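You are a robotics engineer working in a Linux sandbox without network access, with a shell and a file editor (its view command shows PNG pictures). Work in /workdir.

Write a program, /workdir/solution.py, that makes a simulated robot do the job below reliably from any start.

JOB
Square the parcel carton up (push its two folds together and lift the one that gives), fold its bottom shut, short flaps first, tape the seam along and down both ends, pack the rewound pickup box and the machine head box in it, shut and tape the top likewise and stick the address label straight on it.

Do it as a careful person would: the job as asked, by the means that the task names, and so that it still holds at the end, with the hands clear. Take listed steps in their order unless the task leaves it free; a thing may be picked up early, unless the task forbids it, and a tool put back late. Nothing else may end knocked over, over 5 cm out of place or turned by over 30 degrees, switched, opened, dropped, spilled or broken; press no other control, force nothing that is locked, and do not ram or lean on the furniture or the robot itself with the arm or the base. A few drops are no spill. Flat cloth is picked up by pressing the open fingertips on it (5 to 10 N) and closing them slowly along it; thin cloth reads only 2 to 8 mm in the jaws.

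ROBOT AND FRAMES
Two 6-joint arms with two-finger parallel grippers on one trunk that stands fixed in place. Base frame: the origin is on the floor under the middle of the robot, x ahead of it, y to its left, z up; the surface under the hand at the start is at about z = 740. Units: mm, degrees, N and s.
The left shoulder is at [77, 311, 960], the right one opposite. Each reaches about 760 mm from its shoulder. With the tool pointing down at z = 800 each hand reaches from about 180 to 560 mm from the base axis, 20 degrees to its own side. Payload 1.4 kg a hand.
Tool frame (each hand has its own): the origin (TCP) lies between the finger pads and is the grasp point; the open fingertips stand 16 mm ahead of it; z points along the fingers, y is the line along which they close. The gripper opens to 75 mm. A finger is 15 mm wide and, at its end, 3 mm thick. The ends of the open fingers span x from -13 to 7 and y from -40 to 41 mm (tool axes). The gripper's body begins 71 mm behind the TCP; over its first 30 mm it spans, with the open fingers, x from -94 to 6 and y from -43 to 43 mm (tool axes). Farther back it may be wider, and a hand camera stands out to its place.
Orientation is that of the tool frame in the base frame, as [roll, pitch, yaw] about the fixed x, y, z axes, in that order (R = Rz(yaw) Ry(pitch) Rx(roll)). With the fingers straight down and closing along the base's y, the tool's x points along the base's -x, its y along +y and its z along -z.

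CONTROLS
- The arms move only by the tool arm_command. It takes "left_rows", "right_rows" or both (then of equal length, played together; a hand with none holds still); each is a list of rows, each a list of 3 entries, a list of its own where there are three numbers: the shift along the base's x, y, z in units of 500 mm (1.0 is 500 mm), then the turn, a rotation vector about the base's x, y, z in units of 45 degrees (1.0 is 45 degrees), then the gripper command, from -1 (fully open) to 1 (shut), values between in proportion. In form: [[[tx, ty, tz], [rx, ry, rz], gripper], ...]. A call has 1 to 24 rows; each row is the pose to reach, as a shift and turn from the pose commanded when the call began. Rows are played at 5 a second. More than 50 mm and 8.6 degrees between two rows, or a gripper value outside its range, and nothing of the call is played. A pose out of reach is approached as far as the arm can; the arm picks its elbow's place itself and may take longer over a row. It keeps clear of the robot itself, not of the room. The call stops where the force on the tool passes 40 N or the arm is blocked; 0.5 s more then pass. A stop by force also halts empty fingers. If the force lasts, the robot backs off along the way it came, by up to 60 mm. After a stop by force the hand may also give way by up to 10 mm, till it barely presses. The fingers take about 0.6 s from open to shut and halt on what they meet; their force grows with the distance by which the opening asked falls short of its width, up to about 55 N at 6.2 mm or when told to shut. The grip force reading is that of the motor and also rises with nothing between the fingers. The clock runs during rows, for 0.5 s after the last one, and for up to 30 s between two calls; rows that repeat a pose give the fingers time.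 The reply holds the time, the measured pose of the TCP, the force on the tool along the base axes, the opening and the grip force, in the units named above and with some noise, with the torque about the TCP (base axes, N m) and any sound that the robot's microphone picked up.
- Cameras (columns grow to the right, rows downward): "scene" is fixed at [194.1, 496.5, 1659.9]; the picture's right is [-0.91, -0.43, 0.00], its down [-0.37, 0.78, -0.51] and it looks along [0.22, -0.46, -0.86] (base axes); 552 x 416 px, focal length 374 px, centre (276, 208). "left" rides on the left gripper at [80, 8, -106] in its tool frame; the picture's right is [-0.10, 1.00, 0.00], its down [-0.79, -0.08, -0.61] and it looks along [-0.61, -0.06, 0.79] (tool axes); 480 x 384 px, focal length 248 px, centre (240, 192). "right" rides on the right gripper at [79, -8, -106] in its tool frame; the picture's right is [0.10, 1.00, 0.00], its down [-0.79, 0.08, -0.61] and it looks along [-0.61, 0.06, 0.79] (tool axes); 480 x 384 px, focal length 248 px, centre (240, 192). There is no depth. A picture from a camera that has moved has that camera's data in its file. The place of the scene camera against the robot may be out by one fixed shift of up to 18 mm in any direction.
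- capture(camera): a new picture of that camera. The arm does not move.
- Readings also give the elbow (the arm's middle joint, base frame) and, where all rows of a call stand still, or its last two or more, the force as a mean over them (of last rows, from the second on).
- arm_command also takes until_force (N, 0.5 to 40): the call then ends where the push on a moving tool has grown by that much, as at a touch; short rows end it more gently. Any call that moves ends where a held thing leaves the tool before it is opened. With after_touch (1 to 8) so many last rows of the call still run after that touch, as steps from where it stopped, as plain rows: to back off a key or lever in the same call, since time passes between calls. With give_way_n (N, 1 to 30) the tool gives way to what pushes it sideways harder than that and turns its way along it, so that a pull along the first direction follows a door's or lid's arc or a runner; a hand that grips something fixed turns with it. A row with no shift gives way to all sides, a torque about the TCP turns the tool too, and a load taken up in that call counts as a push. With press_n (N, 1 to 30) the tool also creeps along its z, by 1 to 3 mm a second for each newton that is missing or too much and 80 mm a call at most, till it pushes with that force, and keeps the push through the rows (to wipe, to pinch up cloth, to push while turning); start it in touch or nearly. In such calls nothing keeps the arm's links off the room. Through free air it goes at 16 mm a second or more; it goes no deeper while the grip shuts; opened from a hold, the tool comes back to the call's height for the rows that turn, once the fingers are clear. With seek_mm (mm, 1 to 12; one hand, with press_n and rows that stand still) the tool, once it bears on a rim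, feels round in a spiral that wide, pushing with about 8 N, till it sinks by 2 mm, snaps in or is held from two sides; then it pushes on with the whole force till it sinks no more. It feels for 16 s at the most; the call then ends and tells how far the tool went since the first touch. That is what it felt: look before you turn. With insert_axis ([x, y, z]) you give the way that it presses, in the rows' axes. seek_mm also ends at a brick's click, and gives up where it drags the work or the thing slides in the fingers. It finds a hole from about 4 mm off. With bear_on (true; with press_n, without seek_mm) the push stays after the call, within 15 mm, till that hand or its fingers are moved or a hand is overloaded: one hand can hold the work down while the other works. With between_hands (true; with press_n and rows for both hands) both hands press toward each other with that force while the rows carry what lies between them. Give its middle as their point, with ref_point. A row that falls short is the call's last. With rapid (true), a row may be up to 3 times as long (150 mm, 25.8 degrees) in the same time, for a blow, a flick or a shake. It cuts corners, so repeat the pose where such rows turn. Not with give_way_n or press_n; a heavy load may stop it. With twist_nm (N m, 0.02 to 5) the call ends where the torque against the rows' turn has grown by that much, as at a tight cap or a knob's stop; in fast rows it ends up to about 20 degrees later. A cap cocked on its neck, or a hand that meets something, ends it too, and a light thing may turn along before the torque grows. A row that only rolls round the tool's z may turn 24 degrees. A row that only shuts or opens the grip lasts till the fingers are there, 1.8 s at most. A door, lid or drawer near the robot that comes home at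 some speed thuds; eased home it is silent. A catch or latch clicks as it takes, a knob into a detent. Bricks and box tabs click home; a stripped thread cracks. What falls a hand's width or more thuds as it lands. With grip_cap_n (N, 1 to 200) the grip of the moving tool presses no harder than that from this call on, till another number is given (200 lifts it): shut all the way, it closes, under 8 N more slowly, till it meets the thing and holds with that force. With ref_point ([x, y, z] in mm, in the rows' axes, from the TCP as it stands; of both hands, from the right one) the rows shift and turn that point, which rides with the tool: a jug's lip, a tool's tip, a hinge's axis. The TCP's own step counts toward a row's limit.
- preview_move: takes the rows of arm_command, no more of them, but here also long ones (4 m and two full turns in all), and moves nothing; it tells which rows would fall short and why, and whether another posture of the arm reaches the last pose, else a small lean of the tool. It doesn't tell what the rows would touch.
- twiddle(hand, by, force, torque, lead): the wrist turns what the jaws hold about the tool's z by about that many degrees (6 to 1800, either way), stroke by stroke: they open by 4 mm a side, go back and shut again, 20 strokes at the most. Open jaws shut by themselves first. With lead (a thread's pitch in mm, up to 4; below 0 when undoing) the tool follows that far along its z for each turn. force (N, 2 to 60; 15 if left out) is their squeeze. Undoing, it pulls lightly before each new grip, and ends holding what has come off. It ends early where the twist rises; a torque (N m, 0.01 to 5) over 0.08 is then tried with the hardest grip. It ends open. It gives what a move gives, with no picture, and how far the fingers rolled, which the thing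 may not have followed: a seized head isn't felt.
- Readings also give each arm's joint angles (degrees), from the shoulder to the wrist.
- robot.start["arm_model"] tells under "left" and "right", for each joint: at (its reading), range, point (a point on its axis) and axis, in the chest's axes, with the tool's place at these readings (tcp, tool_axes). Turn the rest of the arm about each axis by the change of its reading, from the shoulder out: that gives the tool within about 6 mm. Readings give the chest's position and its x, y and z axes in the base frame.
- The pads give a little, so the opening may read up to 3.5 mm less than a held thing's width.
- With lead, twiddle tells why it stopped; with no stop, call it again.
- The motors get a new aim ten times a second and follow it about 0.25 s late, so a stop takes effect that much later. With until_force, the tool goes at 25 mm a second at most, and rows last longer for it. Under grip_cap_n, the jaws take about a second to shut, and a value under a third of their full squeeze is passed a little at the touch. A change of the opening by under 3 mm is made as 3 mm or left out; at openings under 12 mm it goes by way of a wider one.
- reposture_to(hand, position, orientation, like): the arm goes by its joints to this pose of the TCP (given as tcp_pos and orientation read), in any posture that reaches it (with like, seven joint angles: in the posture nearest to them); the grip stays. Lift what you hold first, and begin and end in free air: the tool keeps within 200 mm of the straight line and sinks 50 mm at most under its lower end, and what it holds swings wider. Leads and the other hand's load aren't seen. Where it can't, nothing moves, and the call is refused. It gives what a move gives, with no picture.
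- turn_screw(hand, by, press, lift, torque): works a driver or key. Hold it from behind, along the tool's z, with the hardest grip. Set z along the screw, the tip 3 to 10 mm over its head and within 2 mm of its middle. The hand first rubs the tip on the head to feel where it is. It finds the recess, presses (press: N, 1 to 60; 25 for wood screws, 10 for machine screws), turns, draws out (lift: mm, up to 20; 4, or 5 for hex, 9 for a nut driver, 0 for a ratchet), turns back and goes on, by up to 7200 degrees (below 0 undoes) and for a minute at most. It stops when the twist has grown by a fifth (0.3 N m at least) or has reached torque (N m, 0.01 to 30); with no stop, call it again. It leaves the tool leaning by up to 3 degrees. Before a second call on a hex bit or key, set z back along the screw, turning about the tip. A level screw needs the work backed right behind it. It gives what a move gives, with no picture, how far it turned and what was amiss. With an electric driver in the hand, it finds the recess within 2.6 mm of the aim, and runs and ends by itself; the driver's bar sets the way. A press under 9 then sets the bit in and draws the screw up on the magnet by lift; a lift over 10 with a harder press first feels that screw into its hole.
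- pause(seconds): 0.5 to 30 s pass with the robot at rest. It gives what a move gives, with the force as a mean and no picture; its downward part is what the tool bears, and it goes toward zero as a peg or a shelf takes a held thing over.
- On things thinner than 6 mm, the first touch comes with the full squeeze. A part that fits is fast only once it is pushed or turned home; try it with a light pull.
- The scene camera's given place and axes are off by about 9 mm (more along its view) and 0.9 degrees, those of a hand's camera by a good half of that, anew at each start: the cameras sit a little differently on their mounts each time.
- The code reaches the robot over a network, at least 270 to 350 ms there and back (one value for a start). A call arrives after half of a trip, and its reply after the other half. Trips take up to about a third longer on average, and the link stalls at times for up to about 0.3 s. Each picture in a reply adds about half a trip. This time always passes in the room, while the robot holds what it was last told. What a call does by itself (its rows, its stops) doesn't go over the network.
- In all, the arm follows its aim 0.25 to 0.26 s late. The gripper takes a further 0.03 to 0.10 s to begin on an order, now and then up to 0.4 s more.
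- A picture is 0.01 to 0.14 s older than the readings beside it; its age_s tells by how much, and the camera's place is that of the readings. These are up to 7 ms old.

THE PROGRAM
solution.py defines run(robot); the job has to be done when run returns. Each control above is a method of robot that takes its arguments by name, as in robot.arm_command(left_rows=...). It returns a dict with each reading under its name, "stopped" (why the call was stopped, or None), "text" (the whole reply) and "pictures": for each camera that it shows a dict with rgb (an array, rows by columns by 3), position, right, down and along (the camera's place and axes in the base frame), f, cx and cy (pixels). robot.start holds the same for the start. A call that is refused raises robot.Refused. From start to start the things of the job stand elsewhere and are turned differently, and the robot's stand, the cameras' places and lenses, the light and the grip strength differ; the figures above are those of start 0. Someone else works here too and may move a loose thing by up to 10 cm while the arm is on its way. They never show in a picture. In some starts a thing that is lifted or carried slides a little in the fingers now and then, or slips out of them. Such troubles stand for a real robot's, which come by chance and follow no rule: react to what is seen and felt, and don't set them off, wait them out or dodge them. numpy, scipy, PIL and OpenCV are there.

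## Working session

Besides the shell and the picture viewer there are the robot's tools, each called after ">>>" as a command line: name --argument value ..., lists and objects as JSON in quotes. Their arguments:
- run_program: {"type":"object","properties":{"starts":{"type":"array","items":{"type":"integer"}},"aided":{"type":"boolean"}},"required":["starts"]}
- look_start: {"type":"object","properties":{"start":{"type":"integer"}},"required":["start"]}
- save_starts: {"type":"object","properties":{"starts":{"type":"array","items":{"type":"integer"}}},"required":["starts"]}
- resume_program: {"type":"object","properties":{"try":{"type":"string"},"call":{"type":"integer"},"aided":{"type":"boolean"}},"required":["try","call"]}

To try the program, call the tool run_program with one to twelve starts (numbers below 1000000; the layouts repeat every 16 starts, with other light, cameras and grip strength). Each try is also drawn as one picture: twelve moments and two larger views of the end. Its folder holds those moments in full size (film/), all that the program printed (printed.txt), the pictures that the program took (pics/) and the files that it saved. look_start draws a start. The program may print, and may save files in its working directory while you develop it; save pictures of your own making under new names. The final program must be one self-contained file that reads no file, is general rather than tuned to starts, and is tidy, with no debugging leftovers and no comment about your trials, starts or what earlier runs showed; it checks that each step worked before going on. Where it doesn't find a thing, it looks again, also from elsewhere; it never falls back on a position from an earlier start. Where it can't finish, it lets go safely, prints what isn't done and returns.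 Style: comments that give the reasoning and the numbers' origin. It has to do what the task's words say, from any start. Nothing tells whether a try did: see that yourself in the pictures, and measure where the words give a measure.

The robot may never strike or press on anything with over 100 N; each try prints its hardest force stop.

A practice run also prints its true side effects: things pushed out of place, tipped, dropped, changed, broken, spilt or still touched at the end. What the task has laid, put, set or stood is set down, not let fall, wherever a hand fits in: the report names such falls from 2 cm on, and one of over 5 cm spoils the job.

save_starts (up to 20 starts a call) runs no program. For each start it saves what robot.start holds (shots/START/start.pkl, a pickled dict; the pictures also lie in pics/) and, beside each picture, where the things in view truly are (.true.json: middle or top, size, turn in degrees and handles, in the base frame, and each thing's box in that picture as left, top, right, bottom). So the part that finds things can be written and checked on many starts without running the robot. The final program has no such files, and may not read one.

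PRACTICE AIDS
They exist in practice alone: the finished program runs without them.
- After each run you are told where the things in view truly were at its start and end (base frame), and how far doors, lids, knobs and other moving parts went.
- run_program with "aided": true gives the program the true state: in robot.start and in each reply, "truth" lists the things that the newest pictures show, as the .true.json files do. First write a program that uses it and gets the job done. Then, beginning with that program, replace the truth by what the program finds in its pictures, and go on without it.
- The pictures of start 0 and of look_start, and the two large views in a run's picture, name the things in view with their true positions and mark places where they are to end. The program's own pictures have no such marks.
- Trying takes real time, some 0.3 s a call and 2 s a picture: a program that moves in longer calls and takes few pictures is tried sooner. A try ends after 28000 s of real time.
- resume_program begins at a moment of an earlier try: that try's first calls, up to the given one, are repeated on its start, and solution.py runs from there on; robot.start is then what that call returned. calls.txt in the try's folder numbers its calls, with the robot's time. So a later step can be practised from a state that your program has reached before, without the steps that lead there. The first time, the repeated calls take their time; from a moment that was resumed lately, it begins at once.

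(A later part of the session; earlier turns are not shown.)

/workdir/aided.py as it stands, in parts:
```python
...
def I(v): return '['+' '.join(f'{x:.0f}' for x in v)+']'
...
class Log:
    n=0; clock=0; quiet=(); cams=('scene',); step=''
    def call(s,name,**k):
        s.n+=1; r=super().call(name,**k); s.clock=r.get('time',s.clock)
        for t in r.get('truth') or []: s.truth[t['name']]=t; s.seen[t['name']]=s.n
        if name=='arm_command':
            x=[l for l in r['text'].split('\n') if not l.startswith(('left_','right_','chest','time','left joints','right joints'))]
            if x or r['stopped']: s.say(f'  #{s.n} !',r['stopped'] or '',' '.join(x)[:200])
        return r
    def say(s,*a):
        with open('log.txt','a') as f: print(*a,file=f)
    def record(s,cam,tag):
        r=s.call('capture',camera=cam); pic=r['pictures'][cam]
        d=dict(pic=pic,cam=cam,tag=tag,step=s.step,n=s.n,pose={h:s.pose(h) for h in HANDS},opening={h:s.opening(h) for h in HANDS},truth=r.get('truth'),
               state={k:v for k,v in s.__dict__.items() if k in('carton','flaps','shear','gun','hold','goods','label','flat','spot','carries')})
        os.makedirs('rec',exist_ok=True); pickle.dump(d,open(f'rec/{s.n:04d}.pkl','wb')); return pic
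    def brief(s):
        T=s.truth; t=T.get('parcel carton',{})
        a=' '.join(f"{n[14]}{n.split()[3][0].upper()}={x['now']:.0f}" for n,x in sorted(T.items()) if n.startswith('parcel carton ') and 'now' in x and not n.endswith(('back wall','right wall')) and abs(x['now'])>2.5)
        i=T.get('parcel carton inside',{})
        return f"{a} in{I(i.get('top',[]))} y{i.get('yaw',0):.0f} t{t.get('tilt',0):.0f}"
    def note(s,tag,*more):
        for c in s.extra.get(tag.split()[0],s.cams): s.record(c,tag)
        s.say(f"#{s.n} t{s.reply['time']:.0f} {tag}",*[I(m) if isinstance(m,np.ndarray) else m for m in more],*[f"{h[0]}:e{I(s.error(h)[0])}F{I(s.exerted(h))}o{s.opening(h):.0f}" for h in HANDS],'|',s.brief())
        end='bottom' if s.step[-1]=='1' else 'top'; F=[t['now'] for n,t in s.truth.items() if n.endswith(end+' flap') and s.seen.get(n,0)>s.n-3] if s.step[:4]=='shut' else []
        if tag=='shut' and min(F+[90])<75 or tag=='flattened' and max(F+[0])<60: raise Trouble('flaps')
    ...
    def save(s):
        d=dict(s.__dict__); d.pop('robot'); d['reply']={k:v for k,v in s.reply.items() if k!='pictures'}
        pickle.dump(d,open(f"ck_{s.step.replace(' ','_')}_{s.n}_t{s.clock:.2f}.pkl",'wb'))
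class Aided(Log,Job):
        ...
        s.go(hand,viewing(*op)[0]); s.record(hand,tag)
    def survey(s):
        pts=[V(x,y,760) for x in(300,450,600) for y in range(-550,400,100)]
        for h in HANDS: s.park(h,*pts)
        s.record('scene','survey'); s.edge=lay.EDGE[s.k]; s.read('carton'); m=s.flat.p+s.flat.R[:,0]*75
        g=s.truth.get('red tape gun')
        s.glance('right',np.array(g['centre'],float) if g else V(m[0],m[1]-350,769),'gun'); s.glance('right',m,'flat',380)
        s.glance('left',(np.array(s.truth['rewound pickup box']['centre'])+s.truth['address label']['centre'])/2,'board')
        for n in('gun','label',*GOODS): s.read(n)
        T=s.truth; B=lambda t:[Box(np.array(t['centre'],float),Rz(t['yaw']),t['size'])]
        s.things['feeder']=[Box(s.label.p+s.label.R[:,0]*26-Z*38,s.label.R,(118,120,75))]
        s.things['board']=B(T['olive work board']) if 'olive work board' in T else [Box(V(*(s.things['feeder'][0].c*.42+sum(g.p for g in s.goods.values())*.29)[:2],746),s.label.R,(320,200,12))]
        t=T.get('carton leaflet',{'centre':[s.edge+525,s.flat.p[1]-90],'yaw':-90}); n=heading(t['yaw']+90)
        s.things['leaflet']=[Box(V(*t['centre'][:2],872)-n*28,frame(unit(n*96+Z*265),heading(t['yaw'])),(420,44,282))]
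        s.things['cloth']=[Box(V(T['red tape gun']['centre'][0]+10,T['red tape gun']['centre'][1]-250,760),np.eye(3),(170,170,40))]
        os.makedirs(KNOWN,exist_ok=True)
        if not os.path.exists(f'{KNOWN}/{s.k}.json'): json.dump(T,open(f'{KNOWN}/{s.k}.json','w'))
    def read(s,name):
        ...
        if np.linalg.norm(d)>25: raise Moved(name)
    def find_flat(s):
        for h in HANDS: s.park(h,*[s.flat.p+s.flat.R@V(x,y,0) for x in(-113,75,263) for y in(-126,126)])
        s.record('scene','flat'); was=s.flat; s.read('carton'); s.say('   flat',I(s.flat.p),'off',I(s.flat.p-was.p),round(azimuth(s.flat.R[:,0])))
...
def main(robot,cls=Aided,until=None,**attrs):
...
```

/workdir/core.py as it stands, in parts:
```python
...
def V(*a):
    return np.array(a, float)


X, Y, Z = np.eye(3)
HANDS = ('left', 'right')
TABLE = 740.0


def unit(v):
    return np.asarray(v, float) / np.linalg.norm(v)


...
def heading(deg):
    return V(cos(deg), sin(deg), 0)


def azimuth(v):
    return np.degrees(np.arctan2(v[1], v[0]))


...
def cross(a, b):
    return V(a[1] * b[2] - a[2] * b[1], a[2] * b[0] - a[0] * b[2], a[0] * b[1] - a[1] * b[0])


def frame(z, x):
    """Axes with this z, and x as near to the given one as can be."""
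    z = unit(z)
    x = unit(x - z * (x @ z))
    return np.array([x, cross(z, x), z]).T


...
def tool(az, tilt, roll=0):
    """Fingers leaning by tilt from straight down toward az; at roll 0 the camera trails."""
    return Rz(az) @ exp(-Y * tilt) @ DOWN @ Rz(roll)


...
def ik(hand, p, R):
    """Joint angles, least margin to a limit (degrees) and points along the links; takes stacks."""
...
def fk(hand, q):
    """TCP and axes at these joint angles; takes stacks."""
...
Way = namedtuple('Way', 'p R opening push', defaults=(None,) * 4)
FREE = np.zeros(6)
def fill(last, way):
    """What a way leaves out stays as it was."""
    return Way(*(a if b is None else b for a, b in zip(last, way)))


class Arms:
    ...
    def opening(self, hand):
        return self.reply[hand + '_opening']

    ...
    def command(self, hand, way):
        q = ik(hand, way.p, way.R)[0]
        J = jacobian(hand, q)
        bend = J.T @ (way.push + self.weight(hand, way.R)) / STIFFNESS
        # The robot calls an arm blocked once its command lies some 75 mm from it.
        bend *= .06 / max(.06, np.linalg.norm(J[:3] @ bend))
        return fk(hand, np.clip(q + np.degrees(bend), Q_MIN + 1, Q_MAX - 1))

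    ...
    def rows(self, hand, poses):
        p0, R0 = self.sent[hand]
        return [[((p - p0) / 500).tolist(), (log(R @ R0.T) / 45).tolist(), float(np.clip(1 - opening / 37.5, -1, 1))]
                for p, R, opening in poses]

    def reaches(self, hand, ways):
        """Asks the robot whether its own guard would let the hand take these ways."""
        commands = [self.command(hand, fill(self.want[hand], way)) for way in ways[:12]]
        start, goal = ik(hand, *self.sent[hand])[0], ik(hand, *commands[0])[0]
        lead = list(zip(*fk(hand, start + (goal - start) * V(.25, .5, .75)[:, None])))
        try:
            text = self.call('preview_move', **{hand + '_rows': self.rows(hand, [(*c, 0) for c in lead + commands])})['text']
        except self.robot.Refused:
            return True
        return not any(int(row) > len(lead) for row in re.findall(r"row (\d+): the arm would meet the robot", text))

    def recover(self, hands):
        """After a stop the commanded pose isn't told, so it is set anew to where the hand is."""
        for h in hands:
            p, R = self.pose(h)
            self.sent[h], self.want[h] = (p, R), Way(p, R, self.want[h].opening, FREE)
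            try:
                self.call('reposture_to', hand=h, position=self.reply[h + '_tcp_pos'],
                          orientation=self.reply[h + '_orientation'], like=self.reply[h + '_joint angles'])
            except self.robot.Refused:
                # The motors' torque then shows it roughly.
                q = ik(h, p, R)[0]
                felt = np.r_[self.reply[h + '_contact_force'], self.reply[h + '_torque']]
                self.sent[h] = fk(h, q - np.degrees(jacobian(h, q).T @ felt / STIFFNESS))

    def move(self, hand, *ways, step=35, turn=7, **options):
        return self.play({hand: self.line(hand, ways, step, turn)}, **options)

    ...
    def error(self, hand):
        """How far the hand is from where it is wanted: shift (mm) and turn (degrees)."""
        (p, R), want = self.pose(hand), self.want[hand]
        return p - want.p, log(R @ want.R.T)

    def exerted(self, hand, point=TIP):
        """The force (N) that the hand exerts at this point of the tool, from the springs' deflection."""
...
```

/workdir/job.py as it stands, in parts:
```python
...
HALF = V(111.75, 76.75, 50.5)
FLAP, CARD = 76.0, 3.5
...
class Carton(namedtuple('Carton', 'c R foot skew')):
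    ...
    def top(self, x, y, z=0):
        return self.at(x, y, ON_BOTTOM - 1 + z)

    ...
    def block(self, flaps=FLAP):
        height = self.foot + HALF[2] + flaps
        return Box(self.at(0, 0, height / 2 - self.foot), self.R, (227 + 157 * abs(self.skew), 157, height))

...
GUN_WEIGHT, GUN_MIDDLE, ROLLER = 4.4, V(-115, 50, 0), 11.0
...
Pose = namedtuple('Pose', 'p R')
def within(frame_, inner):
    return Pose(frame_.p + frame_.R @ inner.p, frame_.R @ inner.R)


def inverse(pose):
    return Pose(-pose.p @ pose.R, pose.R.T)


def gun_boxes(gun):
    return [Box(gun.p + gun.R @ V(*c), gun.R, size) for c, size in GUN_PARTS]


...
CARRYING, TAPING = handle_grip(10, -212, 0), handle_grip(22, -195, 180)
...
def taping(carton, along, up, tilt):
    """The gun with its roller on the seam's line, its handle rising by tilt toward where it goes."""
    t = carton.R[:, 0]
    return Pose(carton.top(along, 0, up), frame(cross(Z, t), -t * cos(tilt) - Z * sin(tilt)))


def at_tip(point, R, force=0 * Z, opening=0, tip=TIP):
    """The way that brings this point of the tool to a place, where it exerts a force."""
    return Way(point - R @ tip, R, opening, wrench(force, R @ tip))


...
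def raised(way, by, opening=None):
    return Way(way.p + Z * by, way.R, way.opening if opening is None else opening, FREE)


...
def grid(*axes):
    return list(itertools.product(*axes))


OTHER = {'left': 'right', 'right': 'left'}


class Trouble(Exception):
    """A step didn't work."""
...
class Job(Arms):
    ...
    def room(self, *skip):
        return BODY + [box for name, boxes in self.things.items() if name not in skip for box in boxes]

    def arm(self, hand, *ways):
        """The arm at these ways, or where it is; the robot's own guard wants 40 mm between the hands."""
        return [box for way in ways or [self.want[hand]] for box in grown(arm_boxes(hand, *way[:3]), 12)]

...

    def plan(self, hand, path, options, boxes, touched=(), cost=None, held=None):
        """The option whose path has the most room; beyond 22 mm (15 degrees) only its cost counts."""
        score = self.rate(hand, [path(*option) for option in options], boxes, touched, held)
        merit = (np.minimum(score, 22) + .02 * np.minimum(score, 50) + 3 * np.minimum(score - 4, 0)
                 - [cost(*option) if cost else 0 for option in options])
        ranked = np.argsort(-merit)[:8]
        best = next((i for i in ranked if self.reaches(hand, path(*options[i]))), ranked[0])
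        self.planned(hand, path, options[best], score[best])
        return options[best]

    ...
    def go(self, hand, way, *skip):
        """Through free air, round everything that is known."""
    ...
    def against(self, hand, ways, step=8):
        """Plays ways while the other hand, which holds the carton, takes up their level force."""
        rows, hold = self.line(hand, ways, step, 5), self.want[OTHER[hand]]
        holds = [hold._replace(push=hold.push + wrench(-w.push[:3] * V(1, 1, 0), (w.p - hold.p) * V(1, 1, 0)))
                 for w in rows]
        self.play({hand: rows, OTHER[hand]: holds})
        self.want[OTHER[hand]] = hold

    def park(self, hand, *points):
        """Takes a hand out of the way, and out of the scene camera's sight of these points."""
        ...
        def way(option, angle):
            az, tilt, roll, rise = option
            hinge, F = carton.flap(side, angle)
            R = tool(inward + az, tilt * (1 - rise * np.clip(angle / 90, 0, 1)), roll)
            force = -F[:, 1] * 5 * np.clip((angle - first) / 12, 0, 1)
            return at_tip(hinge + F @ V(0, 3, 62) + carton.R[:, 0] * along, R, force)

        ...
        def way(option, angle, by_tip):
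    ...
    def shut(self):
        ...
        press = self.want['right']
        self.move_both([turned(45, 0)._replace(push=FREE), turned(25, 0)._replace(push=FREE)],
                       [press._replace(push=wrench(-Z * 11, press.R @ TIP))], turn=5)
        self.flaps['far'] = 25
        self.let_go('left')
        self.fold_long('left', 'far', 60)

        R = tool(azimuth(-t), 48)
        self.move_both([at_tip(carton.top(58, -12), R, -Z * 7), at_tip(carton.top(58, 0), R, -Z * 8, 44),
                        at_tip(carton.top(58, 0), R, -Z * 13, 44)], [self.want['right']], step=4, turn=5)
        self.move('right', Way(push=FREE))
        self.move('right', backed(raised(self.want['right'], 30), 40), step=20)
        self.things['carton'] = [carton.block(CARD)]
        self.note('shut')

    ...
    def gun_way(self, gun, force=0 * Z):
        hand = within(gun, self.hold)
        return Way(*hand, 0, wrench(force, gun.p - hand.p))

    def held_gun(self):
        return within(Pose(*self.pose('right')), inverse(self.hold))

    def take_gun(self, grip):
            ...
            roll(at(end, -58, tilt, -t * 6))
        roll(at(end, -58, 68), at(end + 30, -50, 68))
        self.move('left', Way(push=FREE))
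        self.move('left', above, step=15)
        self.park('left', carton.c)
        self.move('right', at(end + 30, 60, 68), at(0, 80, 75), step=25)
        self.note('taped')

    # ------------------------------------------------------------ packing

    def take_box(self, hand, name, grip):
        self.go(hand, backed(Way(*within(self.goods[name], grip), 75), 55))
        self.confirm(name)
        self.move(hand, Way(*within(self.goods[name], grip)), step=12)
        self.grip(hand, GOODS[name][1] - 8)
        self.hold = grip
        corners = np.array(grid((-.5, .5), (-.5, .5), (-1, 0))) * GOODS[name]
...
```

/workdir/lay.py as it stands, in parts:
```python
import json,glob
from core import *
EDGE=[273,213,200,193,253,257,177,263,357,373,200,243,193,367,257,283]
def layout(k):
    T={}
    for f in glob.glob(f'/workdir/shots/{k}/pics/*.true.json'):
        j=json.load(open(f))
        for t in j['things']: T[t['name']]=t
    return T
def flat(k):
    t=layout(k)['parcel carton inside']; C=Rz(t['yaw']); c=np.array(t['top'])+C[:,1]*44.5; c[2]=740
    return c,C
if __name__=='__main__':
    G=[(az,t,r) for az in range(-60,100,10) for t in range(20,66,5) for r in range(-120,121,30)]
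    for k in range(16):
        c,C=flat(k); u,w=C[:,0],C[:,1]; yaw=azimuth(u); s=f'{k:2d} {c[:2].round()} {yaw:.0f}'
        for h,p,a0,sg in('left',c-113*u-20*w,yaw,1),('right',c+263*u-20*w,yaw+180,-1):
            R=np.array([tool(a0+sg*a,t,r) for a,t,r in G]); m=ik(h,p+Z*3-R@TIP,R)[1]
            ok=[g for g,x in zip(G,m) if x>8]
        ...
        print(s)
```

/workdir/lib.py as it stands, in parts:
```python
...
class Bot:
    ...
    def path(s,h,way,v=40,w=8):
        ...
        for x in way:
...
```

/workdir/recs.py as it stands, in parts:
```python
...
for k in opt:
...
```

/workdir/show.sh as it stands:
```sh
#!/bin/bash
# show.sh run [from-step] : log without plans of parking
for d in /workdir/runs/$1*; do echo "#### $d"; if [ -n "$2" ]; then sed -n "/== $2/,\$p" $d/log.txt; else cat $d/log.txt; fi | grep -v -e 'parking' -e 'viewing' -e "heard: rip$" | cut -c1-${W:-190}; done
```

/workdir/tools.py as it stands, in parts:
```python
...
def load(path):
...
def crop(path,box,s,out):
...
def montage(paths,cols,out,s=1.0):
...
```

View /workdir/v/a.png

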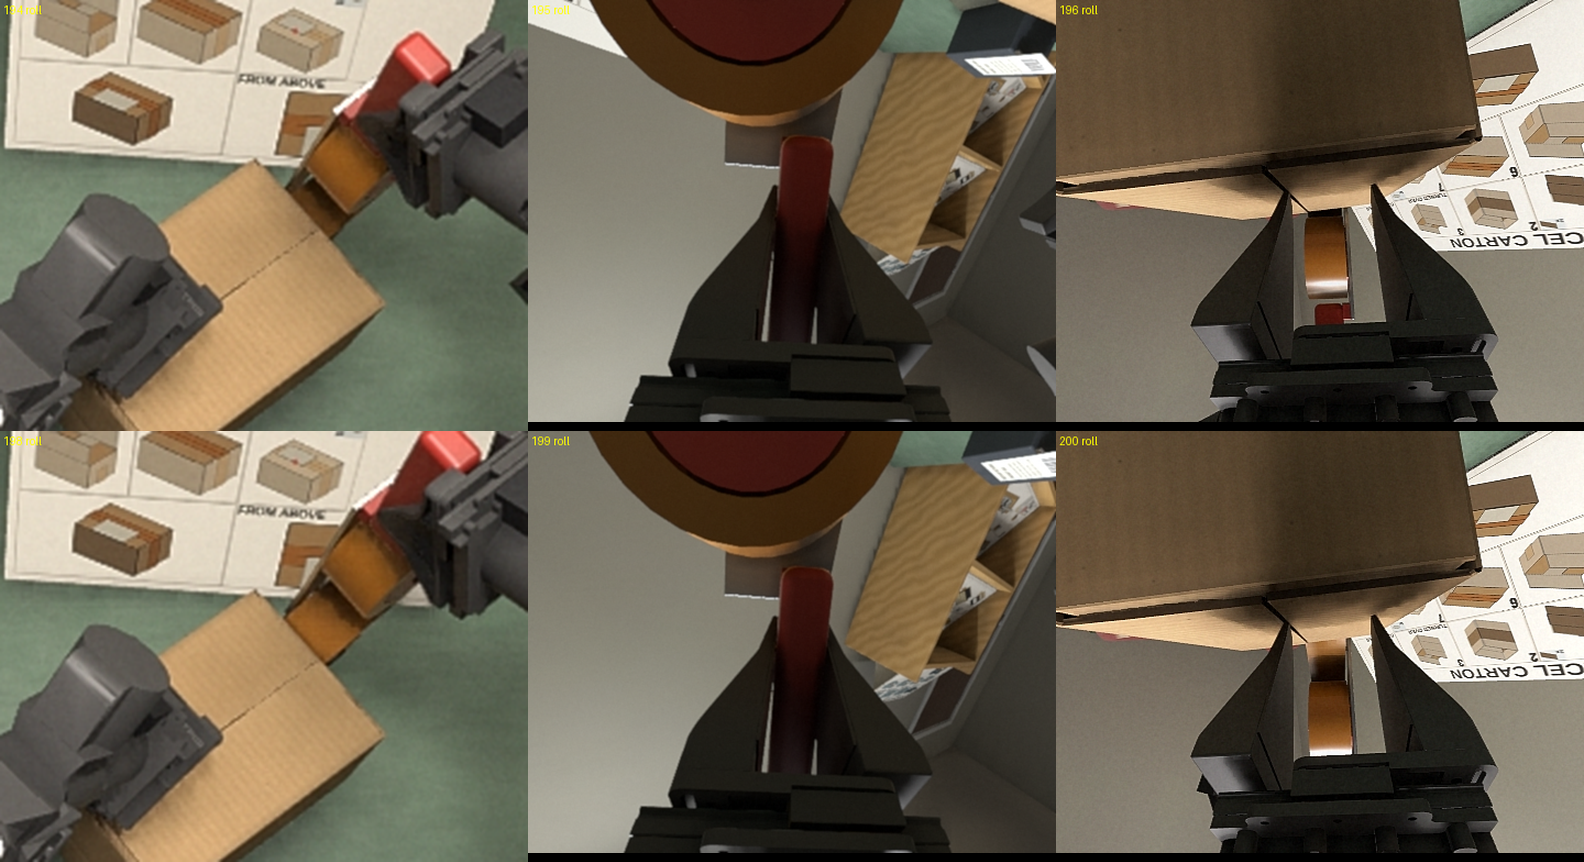

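```bash
cd /workdir; python3 - <<'E'
s=open('aided.py').read()
s=s.replace("    def find_flat(s):",'''    def true_roller(s):
        g=s.truth['red tape gun']; c=np.array(g['centre'],float); d=np.array(g['handles'][0])-c; G=s.held_gun().R
        a=unit(G@V(-89,-17,0)); G=exp(np.degrees(cross(a,unit(d))))@G
        return c+G@V(142,-51.5,0)
    def roller_offset(s):
        for c in 'left','scene': s.record(c,'align')
        s.read('carton'); return (s.true_roller()-s.carton.top(0,0))@s.carton.R
    def find_flat(s):''')
open('aided.py','w').write(s)
E
cat > solution.py <<'E'
import sys; sys.path.insert(0,'/workdir')
from aided import *
class T(Aided):
    def tape(self):
        self.take_gun(TAPING); self.roller_offset()
        carton, t = self.carton, self.carton.R[:, 0]
        side, end = cross(Z, t), HALF[0] + CARD / 2 + ROLLER
        self.aim = V(0, 0, 0)
        def at(along, up, tilt, force=0 * Z):
            gun = taping(carton, along, up, tilt)
            return self.gun_way(Pose(gun.p + self.aim, gun.R), force)
        def roll(*ways, step=8):
            self.against('right', ways, step); rip='rip' in self.reply['text']
            self.say('   true',I(self.roller_offset()),rip,I(self.exerted('right',-self.hold.p@self.hold.R)@carton.R)); return rip
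        self.go('right', at(-end - 30, -50, 80))
        for u in -16,-12,-8,-4,0:
            self.aim+=side*(u-self.roller_offset()[1]); self.say(u)
            roll(at(-end - 15, -50, 80))
            if roll(at(-end, -50, 80), at(-end, -50, 80, t * 6),at(-end, -30, 80, t * 6 + Z)): break
            self.against('right',[at(-end,-30,80),at(-end-15,-50,80)])
        self.step='exp'; self.save(); raise Trouble('x')
def run(robot): main(robot,T,until='gun1')
E
```

```text
(no output)
```

>>> resume_program --try "runs/070_start3" --call 177 --aided true

```text
start 3: the program ran to its end; ended at 363 s after 21 calls; force stops 0; side effects: parcel back bottom is still touched; parcel front bottom is still touched; tape gun is still touched; picture: runs/072_start3/film.png
truly, at the start (base frame, mm): parcel carton middle [375.0, -42.0, 742.0], turned -99.0 degrees; rewound pickup box middle [441.0, 300.0, 772.0], turned 10.0 degrees; parcel carton inside top [331.0, -35.0, 818.0], turned -99.0 degrees; machine head box middle [458.0, 211.0, 769.0], turned 10.0 degrees; address label middle [602.0, 283.0, 827.0], turned -80.0 degrees; parcel carton front bottom flap middle [288.0, -28.0, 742.0], turned to 0.0 degrees (shut 90.0, open 0.0); parcel carton left bottom flap middle [297.0, 6.0, 748.0], turned to 0.0 degrees (shut 90.0, open 0.0); parcel carton left wall middle [381.0, -7.0, 748.0], turned to 2.0 degrees (shut 90.0, open 0.0); parcel carton back bottom flap middle [264.0, -176.0, 751.0], turned to 0.0 degrees (shut 90.0, open 0.0); parcel carton back wall middle [352.0, -190.0, 751.0], turned to 178.0 degrees (shut 90.0, open 0.0); parcel carton front top flap middle [463.0, -56.0, 742.0], turned to 0.0 degrees (shut 90.0, open 0.0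); parcel carton left top flap middle [465.0, -20.0, 748.0], turned to 0.0 degrees (shut 90.0, open 0.0); parcel carton back top flap middle [439.0, -204.0, 751.0], turned to 0.0 degrees (shut 90.0, open 0.0); olive work board middle [536.0, 271.0, 746.0], turned -80.0 degrees; label feeder middle [628.0, 288.0, 789.0], turned -80.0 degrees; red tape gun middle [434.0, -450.0, 769.0], turned -22.0 degrees
truly, at the end (base frame, mm): parcel carton middle [359.0, -156.0, 866.0], turned -54.0 degrees; rewound pickup box middle [441.0, 300.0, 772.0], turned 10.0 degrees; parcel carton inside top [421.0, -111.0, 911.0], turned -54.0 degrees; machine head box middle [458.0, 211.0, 769.0], turned 10.0 degrees; address label middle [602.0, 283.0, 827.0], turned -80.0 degrees; parcel carton left bottom flap middle [378.0, -52.0, 913.0], turned to 90.0 degrees (shut 90.0, open 0.0); parcel carton back bottom flap middle [453.0, -89.0, 917.0], turned to 90.3 degrees (shut 90.0, open 0.0); red tape gun middle [511.0, -232.0, 1036.0], turned -32.0 degrees; parcel carton left wall middle [356.0, -20.0, 866.0], turned to 89.4 degrees (shut 90.0, open 0.0); parcel carton front bottom flap middle [390.0, -133.0, 917.0], turned to 89.4 degrees (shut 90.0, open 0.0); parcel carton back wall middle [484.0, -66.0, 866.0], turned to 90.6 degrees (shut 90.0, open 0.0); parcel carton right bottom flap middle [465.0, -171.0, 913.0], turned to 90.0 degrees (shut 90.0, open 0.0); parcel carton left top flap middle [356.0, -21.0, 781.0], turned to 0.4 degrees (shut 90.0, open 0.0); parcel carton front top flap middle [362.0, -154.0, 778.0], turned to 4.7 degrees (shut 90.0, open 0.0); carton leaflet middle [738.0, -174.0, 873.0], turned -94.0 degrees; olive work board middle [536.0, 271.0,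 746.0], turned -80.0 degrees
truly, parts that move: parcel carton front bottom flap turns from 90 (shut) to 0 (open) degrees: 0 at the start, 0 to 89.4 on the way, 89.4 at the end; parcel carton left bottom flap turns from 90 (shut) to 0 (open) degrees: 0 at the start, 0 to 90 on the way, 90 at the end; parcel carton left wall turns from 90 (shut) to 0 (open) degrees: 2 at the start, 2 to 89.4 on the way, 89.4 at the end; parcel carton back bottom flap turns from 90 (shut) to 0 (open) degrees: 0 at the start, 0 to 90.3 on the way, 90.3 at the end; parcel carton back wall turns from 90 (shut) to 0 (open) degrees: 178 at the start, 90.6 to 178 on the way, 90.6 at the end; parcel carton front top flap turns from 90 (shut) to 0 (open) degrees: 0 at the start, 0 to 4.7 on the way, 4.7 at the end; parcel carton left top flap turns from 90 (shut) to 0 (open) degrees: 0 at the start, 0 to 0.4 on the way, 0.4 at the end; parcel carton back top flap turns from 90 (shut) to 0 (open) degrees: 0 at the start, 0 to 0 on the way, 0 at the end
failed in exp
```

```bash
cd /workdir; grep -v -e '^  File' -e '^    ' runs/072*/log.txt | cut -c1-150; ls runs/072*/
```

```text
resumed /workdir/runs/071_start3/ck_tape1_177_t330.90.pkl
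== tape1 call 177 t331 real 0
   confirm gun moved [2 -7 0]
#186 t347 gun taken l:e[11 -1 12]F[-0 -0 -8]o44 r:e[2 3 -1]F[-2 -1 1]o22 | bB=90 fB=89 fT=5 lB=90 lW=89 rB=90 in[421 -111 911] y-54 t90
-16
   true [-140 -13 -47] True [-0 0 0]
  #196 !  heard: rip
   true [-124 -10 -32] True [6 1 2]
Traceback (most recent call last):
job.Trouble: x

calls.txt
ck_exp_198_t362.20.pkl
ck_tape1_177_t330.90.pkl
film
film.png
log.txt
pics
printed.txt
rec
solution.py
```

```bash
cd /workdir; python3 - <<'E'
s=open('core.py').read()
a=s.index("    def reaches(self, hand, ways):"); b=s.index("    def recover(self, hands):")
s=s[:a]+'''    def reaches(self, hand, ways, then=()):
        """Asks the robot whether its own guard would let the hand take these ways, and then the other
        hand those. Three rows lead there, and don't count."""
        commands = [self.command(hand, fill(self.want[hand], way)) for way in ways[:12]]
        start, goal = ik(hand, *self.sent[hand])[0], ik(hand, *commands[0])[0]
        poses = {hand: list(zip(*fk(hand, start + (goal - start) * V(.25, .5, .75)[:, None]))) + commands}
        if then:
            other = OTHER[hand]
            poses[other] = [self.sent[other]] * len(poses[hand]) + [self.command(other, way) for way in then]
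            poses[hand] += commands[-1:] * len(then)
        try:
            reply = self.call('preview_move', **{h + '_rows': self.rows(h, [(*c, 0) for c in poses[h]]) for h in poses})
        except self.robot.Refused:
            return True
        return all(int(row) <= 3 for row in re.findall(r"row (\\d+): the arm would meet", reply['text']))

'''+s[b:]
s=s.replace("HANDS = ('left', 'right')\n","HANDS = ('left', 'right')\nOTHER = {'left': 'right', 'right': 'left'}\n")
open('core.py','w').write(s)
s=open('job.py').read()
s=s.replace("OTHER = {'left': 'right', 'right': 'left'}\n\n\n","")
s=s.replace("touched=(), cost=None, held=None):\n        \"\"\"The option","touched=(), cost=None, held=None, then=()):\n        \"\"\"The option")
s=s.replace("self.reaches(hand, path(*options[i]))","self.reaches(hand, path(*options[i]), then)")
s=s.replace("at_tip(carton.top(58, 0), R, -Z * 8, 44)","at_tip(carton.top(58, 0), R, -Z * 8, 60)").replace("R, -Z * 13, 44)","R, -Z * 13, 60)")
a=s.index("    def tape(self):"); b=s.index("    # ------------------------------------------------------------ packing")
s=s[:a]+'''    def tape(self):
        """Up the right end, along the seam and down the left end, while the left hand holds the carton."""
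        self.take_gun(TAPING)
        self.roller_offset()
        carton, t = self.carton, self.carton.R[:, 0]
        side, end = cross(Z, t), HALF[0] + CARD / 2 + ROLLER
        aim = V(0, 0, 0)

        def at(along, up, tilt, force=0 * Z):
            gun = taping(carton, along, up, tilt)
            return self.gun_way(Pose(gun.p + aim, gun.R), force)

        def place():
            return (self.held_gun().p - aim - carton.top(0, 0)) @ carton.R

        def roll(*ways, step=8):
            self.against('right', ways, step)
            self.note('roll', place(), self.roller_offset(), self.exerted('right', -self.hold.p @ self.hold.R) @ carton.R)

        self.go('right', at(-end - 30, -55, 80))
        aim -= side * self.roller_offset()[1]
        roll(at(-end - 15, -55, 80))
        roll(at(-end, -55, 80), at(-end, -55, 80, t * 5))
        aim += t * (place()[0] + end)
        roll(at(-end, -35, 80, t * 5 + Z), at(-end, -14, 80, t * 5 + Z))
        roll(at(-end, -6, 79, t * 4 + Z), at(-end, 4, 78, t * 2.5 + Z))
        roll(at(-end + 5, ROLLER + 2, 76, t * 1.5), at(-end + 14, ROLLER, 74, t - Z * 2))
        roll(at(-end + 14, ROLLER, 74, -Z * 5))
        aim += Z * (place()[2] - ROLLER)
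        roll(at(-75, ROLLER, 72, t - Z * 5), at(-40, ROLLER, 70, t - Z * 5))

        # The tape now holds the flaps, and the left hand makes way: it holds the carton down beside the seam.
        ahead = [at(along, up, tilt, force) for along, up, tilt, force in
                 [(-40, ROLLER, 70, -Z * 5), (20, ROLLER, 60, -Z * 5), (70, ROLLER, 52, -Z * 5),
                  (end + 6, ROLLER, 44, t - Z * 2), (end, -58, 42, -t * 5), (end + 30, -58, 70, 0 * Z)]]
        guns = [box for way in ahead for box in gun_boxes(within(Pose(*way[:2]), inverse(self.hold)))]

        def pressing(along, off, az, tilt, roll):
            return [at_tip(carton.top(along, -off, up), tool(az, tilt, roll), -Z * 18 * (not up)) for up in (30, 0)]

        options = grid((-10, 20, 50, 80), (55, 62), range(-150, -29, 15), (30, 40, 50, 60), range(-120, 121, 30))
        option = self.plan('left', pressing, options, self.room('carton') + guns + self.arm('right', *ahead),
                           [carton.block(CARD)], lambda along, off, az, tilt, roll: abs(along - 50) / 15, then=ahead)
        above, press = pressing(*option)
        self.move('left', Way(push=FREE))
        self.move('left', raised(self.want['left'], 30), step=15)
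        self.go('left', above)
        self.move('left', press._replace(push=FREE), press, step=10)
        self.note('held down')

        for along, tilt in (0, 64), (40, 57), (75, 51), (102, 46):
            roll(at(along, ROLLER, tilt, t - Z * 5))
        roll(at(end - 12, ROLLER, 45, t - Z * 3), at(end + 4, ROLLER - 2, 44, t - Z), at(end + 6, -6, 43))
        roll(at(end, -8, 42, -t * 2), at(end, -8, 42, -t * 5))
        aim += t * (place()[0] - end)
        roll(at(end, -35, 42, -t * 5 - Z), at(end, -55, 42, -t * 5 - Z))
        for tilt in 52, 60, 68:
            roll(at(end, -55, tilt, -t * 5))
        roll(at(end, -55, 68), at(end + 30, -50, 68))
        self.move('left', Way(push=FREE))
        self.move('left', above, step=15)
        self.park('left', carton.c)
        self.move('right', at(end + 30, 60, 68), at(0, 80, 75), step=25)
        self.note('taped')

'''+s[b:]
open('job.py','w').write(s)
s=open('aided.py').read()
s=s.replace('''*[f"{h[0]}:e{I(s.error(h)[0])}F{I(s.exerted(h))}o{s.opening(h):.0f}" for h in HANDS],'|',s.brief())''','''*[f"{h[0]}:e{I(s.error(h)[0])}F{I(s.exerted(h))}o{s.opening(h):.0f}" for h in HANDS if s.want[h] is not s.said.get(h) and tag!='roll'],'|',s.brief()); s.said=dict(s.want)''')
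s=s.replace("n=0; clock=0;","said={}; n=0; clock=0;")
s=s.replace("if x or r['stopped']:","if x==['heard: rip']: s.rip=True\n            elif x or r['stopped']:").replace("        return f\"{a} in","        a+=' RIP'*s.__dict__.pop('rip',False)\n        return f\"{a} in")
open('aided.py','w').write(s)
E
cat > solution.py <<'E'
import sys; sys.path.insert(0,'/workdir')
from aided import *
def run(robot): main(robot,until='swing')
E
```

```text
(no output)
```

>>> resume_program --try "runs/070_start3" --call 177 --aided true

```text
start 3: the program ran to its end; ended at 475 s after 96 calls; force stops 0; side effects: none; picture: runs/073_start3/film.png
truly, at the start (base frame, mm): parcel carton middle [375.0, -42.0, 742.0], turned -99.0 degrees; rewound pickup box middle [441.0, 300.0, 772.0], turned 10.0 degrees; parcel carton inside top [331.0, -35.0, 818.0], turned -99.0 degrees; machine head box middle [458.0, 211.0, 769.0], turned 10.0 degrees; address label middle [602.0, 283.0, 827.0], turned -80.0 degrees; parcel carton front bottom flap middle [288.0, -28.0, 742.0], turned to 0.0 degrees (shut 90.0, open 0.0); parcel carton left bottom flap middle [297.0, 6.0, 748.0], turned to 0.0 degrees (shut 90.0, open 0.0); parcel carton left wall middle [381.0, -7.0, 748.0], turned to 2.0 degrees (shut 90.0, open 0.0); parcel carton back bottom flap middle [264.0, -176.0, 751.0], turned to 0.0 degrees (shut 90.0, open 0.0); parcel carton back wall middle [352.0, -190.0, 751.0], turned to 178.0 degrees (shut 90.0, open 0.0); parcel carton front top flap middle [463.0, -56.0, 742.0], turned to 0.0 degrees (shut 90.0, open 0.0); parcel carton left top flap middle [465.0, -20.0, 748.0], turned to 0.0 degrees (shut 90.0, open 0.0); parcel carton back top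 flap middle [439.0, -204.0, 751.0], turned to 0.0 degrees (shut 90.0, open 0.0); olive work board middle [536.0, 271.0, 746.0], turned -80.0 degrees; label feeder middle [628.0, 288.0, 789.0], turned -80.0 degrees; red tape gun middle [434.0, -450.0, 769.0], turned -22.0 degrees
truly, at the end (base frame, mm): parcel carton middle [368.0, -153.0, 866.0], turned -50.0 degrees; rewound pickup box middle [441.0, 300.0, 772.0], turned 10.0 degrees; parcel carton inside top [427.0, -104.0, 911.0], turned -50.0 degrees; machine head box middle [458.0, 211.0, 769.0], turned 10.0 degrees; address label middle [602.0, 283.0, 827.0], turned -80.0 degrees; parcel carton front bottom flap middle [397.0, -128.0, 918.0], turned to 89.4 degrees (shut 90.0, open 0.0); parcel carton right bottom flap middle [475.0, -161.0, 913.0], turned to 89.7 degrees (shut 90.0, open 0.0); parcel carton right wall middle [499.0, -190.0, 866.0], turned to 89.4 degrees (shut 90.0, open 0.0); parcel carton back bottom flap middle [458.0, -80.0, 917.0], turned to 89.9 degrees (shut 90.0, open 0.0); parcel carton left bottom flap middle [380.0, -48.0, 913.0], turned to 89.7 degrees (shut 90.0, open 0.0); parcel carton front top flap middle [369.0, -152.0, 778.0], turned to 1.4 degrees (shut 90.0, open 0.0); red tape gun middle [399.0, -474.0, 769.0], turned 30.0 degrees; parcel carton left wall middle [356.0, -18.0, 866.0], turned to 89.4 degrees (shut 90.0, open 0.0); parcel carton right top flap middle [499.0, -190.0, 782.0], turned to 0.0 degrees (shut 90.0, open 0.0); parcel carton back wall middle [487.0, -56.0, 866.0], turned to 90.6 degrees (shut 90.0, open 0.0); olive work board middle [536.0, 271.0, 746.0], turned -80.0 degrees
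truly, parts that move: parcel carton front bottom flap turns from 90 (shut) to 0 (open) degrees: 0 at the start, 0 to 89.5 on the way, 89.4 at the end; parcel carton left bottom flap turns from 90 (shut) to 0 (open) degrees: 0 at the start, 0 to 90 on the way, 89.7 at the end; parcel carton left wall turns from 90 (shut) to 0 (open) degrees: 2 at the start, 2 to 89.5 on the way, 89.4 at the end; parcel carton back bottom flap turns from 90 (shut) to 0 (open) degrees: 0 at the start, 0 to 90.3 on the way, 89.9 at the end; parcel carton back wall turns from 90 (shut) to 0 (open) degrees: 178 at the start, 90.6 to 178 on the way, 90.6 at the end; parcel carton front top flap turns from 90 (shut) to 0 (open) degrees: 0 at the start, 0 to 4.7 on the way, 1.4 at the end; parcel carton left top flap turns from 90 (shut) to 0 (open) degrees: 0 at the start, 0 to 0.4 on the way, 0.4 at the end; parcel carton back top flap turns from 90 (shut) to 0 (open) degrees: 0 at the start, 0 to 0.7 on the way, 0.7 at the end
```

```bash
cd /workdir; ./show.sh 073; python3 recs.py 073
```

```text
#### /workdir/runs/073_start3
resumed /workdir/runs/072_start3/ck_tape1_177_t330.90.pkl
== tape1 call 177 t331 real 0
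   confirm gun moved [2 -7 0]
#186 t347 gun taken l:e[11 -1 12]F[-0 -0 -8]o44 r:e[2 3 -1]F[-1 -1 1]o22 | bB=90 fB=89 fT=5 lB=90 lW=89 rB=90 in[421 -111 911] y-54 t90
#195 t359 roll [-141 -1 -53] [-144 1 -51] [-0 -0 -0] | bB=90 fB=89 fT=5 lB=90 lW=89 rB=90 in[421 -111 911] y-54 t90
#198 t362 roll [-118 -0 -56] [-124 2 -52] [4 -0 0] | bB=90 fB=89 fT=5 lB=90 lW=89 rB=90 RIP in[421 -111 911] y-54 t90
#201 t365 roll [-124 -2 -12] [-124 -0 -8] [5 -0 0] | bB=90 fB=89 fT=5 lB=90 lW=89 rB=90 RIP in[421 -111 911] y-54 t90
#204 t368 roll [-105 -9 9] [-97 -9 13] [1 1 0] | bB=90 fB=89 fT=5 lB=90 lW=89 rB=90 in[421 -111 911] y-54 t90
#207 t371 roll [-97 1 8] [-90 -0 13] [-0 -0 -2] | bB=90 fB=89 fT=5 lB=90 lW=89 rB=90 in[421 -111 911] y-54 t90
#210 t373 roll [-101 3 7] [-94 2 12] [-1 -0 -5] | bB=90 fB=89 fT=5 lB=90 lW=89 rB=90 RIP in[421 -111 911] y-54 t90
  #211 !  heard: rip, rip
#213 t377 roll [-36 -3 11] [-28 -6 12] [1 0 -4] | bB=90 fB=89 fT=5 lB=90 lW=89 rB=90 in[421 -111 911] y-54 t90
   plan left pressing (50, 62, -105, 60, -120) 25
#220 t398 held down l:e[-1 -0 7]F[0 -1 -11]o0 | bB=90 fB=90 fT=3 lB=90 lW=89 rB=90 in[423 -109 911] y-54 t90
#223 t401 roll [6 -4 12] [17 -1 11] [0 0 -5] | bB=90 fB=90 fT=3 lB=90 lW=89 rB=90 RIP in[423 -109 911] y-54 t90
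  #224 !  heard: rip, rip
#226 t404 roll [46 -5 13] [57 -3 12] [1 0 -5] | bB=90 fB=90 fT=3 lB=90 lW=89 rB=90 in[423 -109 911] y-54 t90
#229 t408 roll [80 -6 15] [91 -1 12] [1 1 -5] | bB=90 fB=90 fT=3 lB=90 lW=89 rB=90 RIP in[423 -109 911] y-54 t90
#232 t411 roll [123 1 -14] [138 4 -22] [1 1 -1] | bB=90 fB=90 fT=3 lB=90 lW=89 rB=90 RIP in[423 -109 911] y-54 t90
#235 t414 roll [130 -2 -3] [143 2 -12] [0 0 -0] | bB=90 fB=90 fT=3 lB=90 lW=89 rB=90 in[423 -109 911] y-54 t90
#238 t417 roll [108 4 1] [127 6 -9] [-3 1 -0] | bB=90 fB=90 lB=90 lW=89 rB=90 RIP in[424 -110 911] y-53 t90
#241 t420 roll [125 1 -55] [129 2 -65] [-6 -1 -1] | bB=90 fB=90 lB=90 lW=89 rB=90 RIP in[424 -110 911] y-53 t90
  #242 !  heard: snap
#244 t423 roll [124 -1 -52] [131 -1 -61] [-5 -1 -1] | bB=90 fB=90 lB=90 lW=89 rB=90 in[425 -110 911] y-53 t90
#247 t426 roll [127 -8 -46] [133 -6 -51] [-5 0 -2] | bB=90 fB=90 lB=90 lW=89 rB=90 in[425 -110 911] y-53 t90
#250 t428 roll [130 -14 -41] [137 -14 -44] [-5 -0 -2] | bB=90 fB=90 lB=90 lW=90 rB=90 in[425 -110 911] y-53 t90
#253 t432 roll [153 -2 -49] [155 -2 -54] [0 1 0] | bB=90 fB=89 lB=90 lW=89 rB=90 in[425 -110 911] y-53 t90
#260 t448 taped l:e[1 -2 -1]F[-0 0 1]o75 r:e[2 1 0]F[-1 -0 0]o22 | bB=90 fB=89 lB=90 lW=89 rB=90 in[427 -104 911] y-50 t90
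== gun1 call 260 t448 real 293
#267 t465 gun put r:e[-1 1 -3]F[-1 -0 2]o60 | bB=90 fB=89 lB=90 lW=89 rB=90 in[427 -104 911] y-50 t90
== find3 call 267 t465 real 328
   found [428 -105 866] az 130 off [2 6 0] shear 89.4 bB=90 fB=89 lB=90 lW=89 rB=90 in[427 -104 911] y-50 t90
== swing call 273 t474 real 341
180s:confirm gun 181l:confirm gun 182r:confirm gun 186s:gun taken 187l:align 188s:align 191l:align 192s:align 194l:align 195s:align 197l:align 198s:align 200l:align 201s:align 203l:align 204s:align 206l:align 207s:align 209l:align 210s:align 212l:align 213s:align 220s:held down 222l:align 223s:align 225l:align 226s:align 228l:align 229s:align 231l:align 232s:align 234l:align 235s:align 237l:align 238s:align 240l:align 241s:align 243l:align 244s:align 246l:align 247s:align 249l:align 250s:align 252l:align 253s:align 260s:taped 267s:gun put 273s:find
```

```bash
cd /workdir; python3 recs.py 073 220 232 241 253 260 273 -c 3 -s 1.1 -b 220,60,480,290
```

```text
(no output)
```

View /workdir/v/a.png

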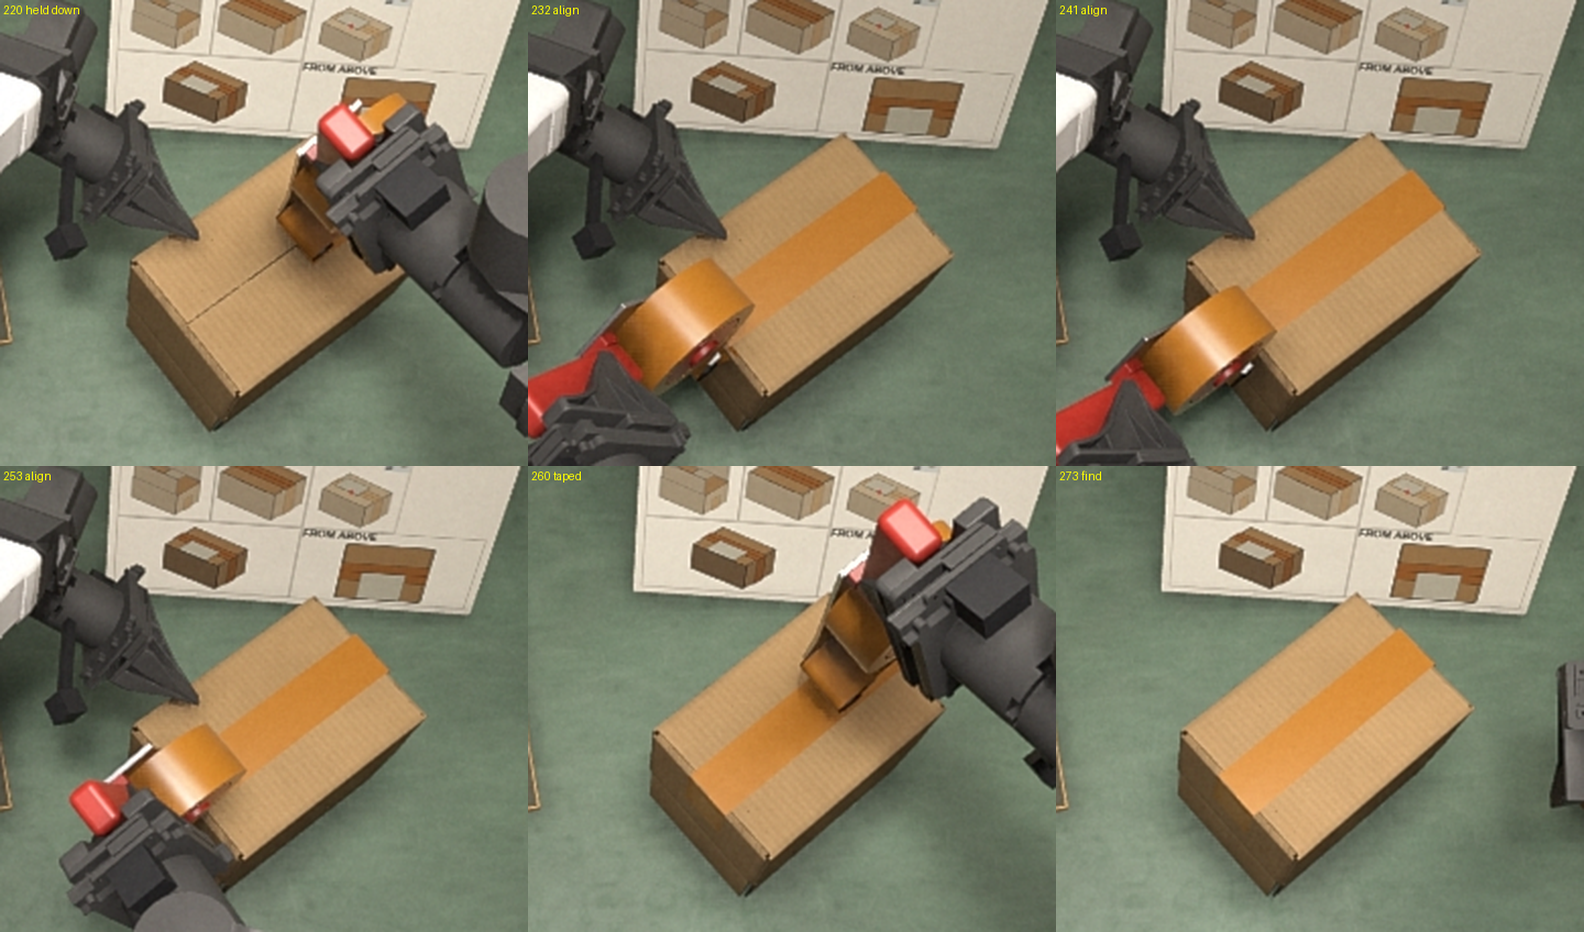

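```bash
cd /workdir; ls runs/073_start3/film; python3 - <<'E'
import pickle,numpy as np
from PIL import Image
from tools import montage
d=pickle.load(open('runs/073_start3/rec/0273.pkl','rb')); a=d['pic']['rgb'].astype(float)
im=Image.fromarray((255*(a/255)**.5).astype('uint8')).crop((270,110,440,285)).resize((680,700),Image.LANCZOS)
f=Image.open('runs/073_start3/film.png'); print(f.size)
montage([im,f.crop((0,f.height-f.height*45//100,f.width,f.height)).resize((1100,int(1100*f.height*.45/f.width)))],2,'v/a.png',.8)
E
```

```text
00_331s.png
01_347s.png
02_357s.png
03_366s.png
04_371s.png
05_398s.png
06_405s.png
07_415s.png
08_421s.png
09_429s.png
10_448s.png
11_475s.png
(1280, 1000)
```

View /workdir/v/a.png

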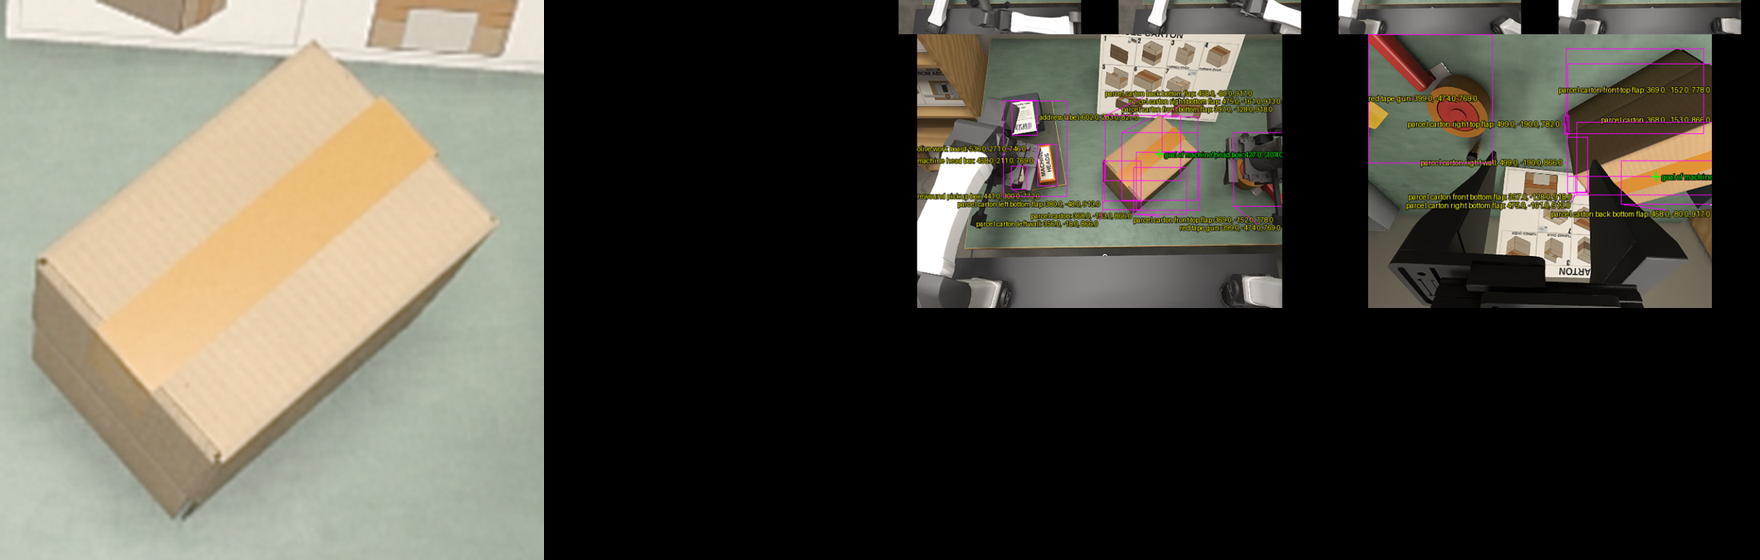

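```bash
cd /workdir; python3 - <<'E'
s=open('aided.py').read()
s=s.replace("    def survey(s):",'''    def peek(s,hand,target,az,tag):
        o,K=V(80,8*(1 if hand=='left' else -1),-106),frame(V(-.61,-.06*(1 if hand=='left' else -1),.79),V(-.1*(1 if hand=='left' else -1),1,0))@exp(X*14)
        def viewing(el,d,roll,da):
            v=heading(az+da)*cos(el)-Z*sin(el); R=frame(v,heading(az+da-90))@Rz(roll)@K.T
            return [Way(target-v*d-R@o,R,75)]
        op=s.plan(hand,viewing,grid((10,20,30,40,50,60),(180,220,260),range(0,360,30),range(-60,61,20)),s.room()+s.arm(OTHER[hand]),cost=lambda el,d,roll,da:el/10+abs(da)/10)
        s.go(hand,viewing(*op)[0]); s.record(hand,tag)
    def ends(s):
        c=s.carton; az=azimuth(c.R[:,0]); s.peek('left',c.top(113,0,-25),az+180,'left end'); s.peek('right',c.top(-113,0,-25),az,'right end')
    def survey(s):''')
open('aided.py','w').write(s)
E
cat > solution.py <<'E'
import sys; sys.path.insert(0,'/workdir')
from aided import *
class T(Aided):
    def swing(s,az):
        s.ends(); s.park('left',s.carton.c); super().swing(az)
def run(robot): main(robot,T,until='pack1')
E
```

```text
(no output)
```

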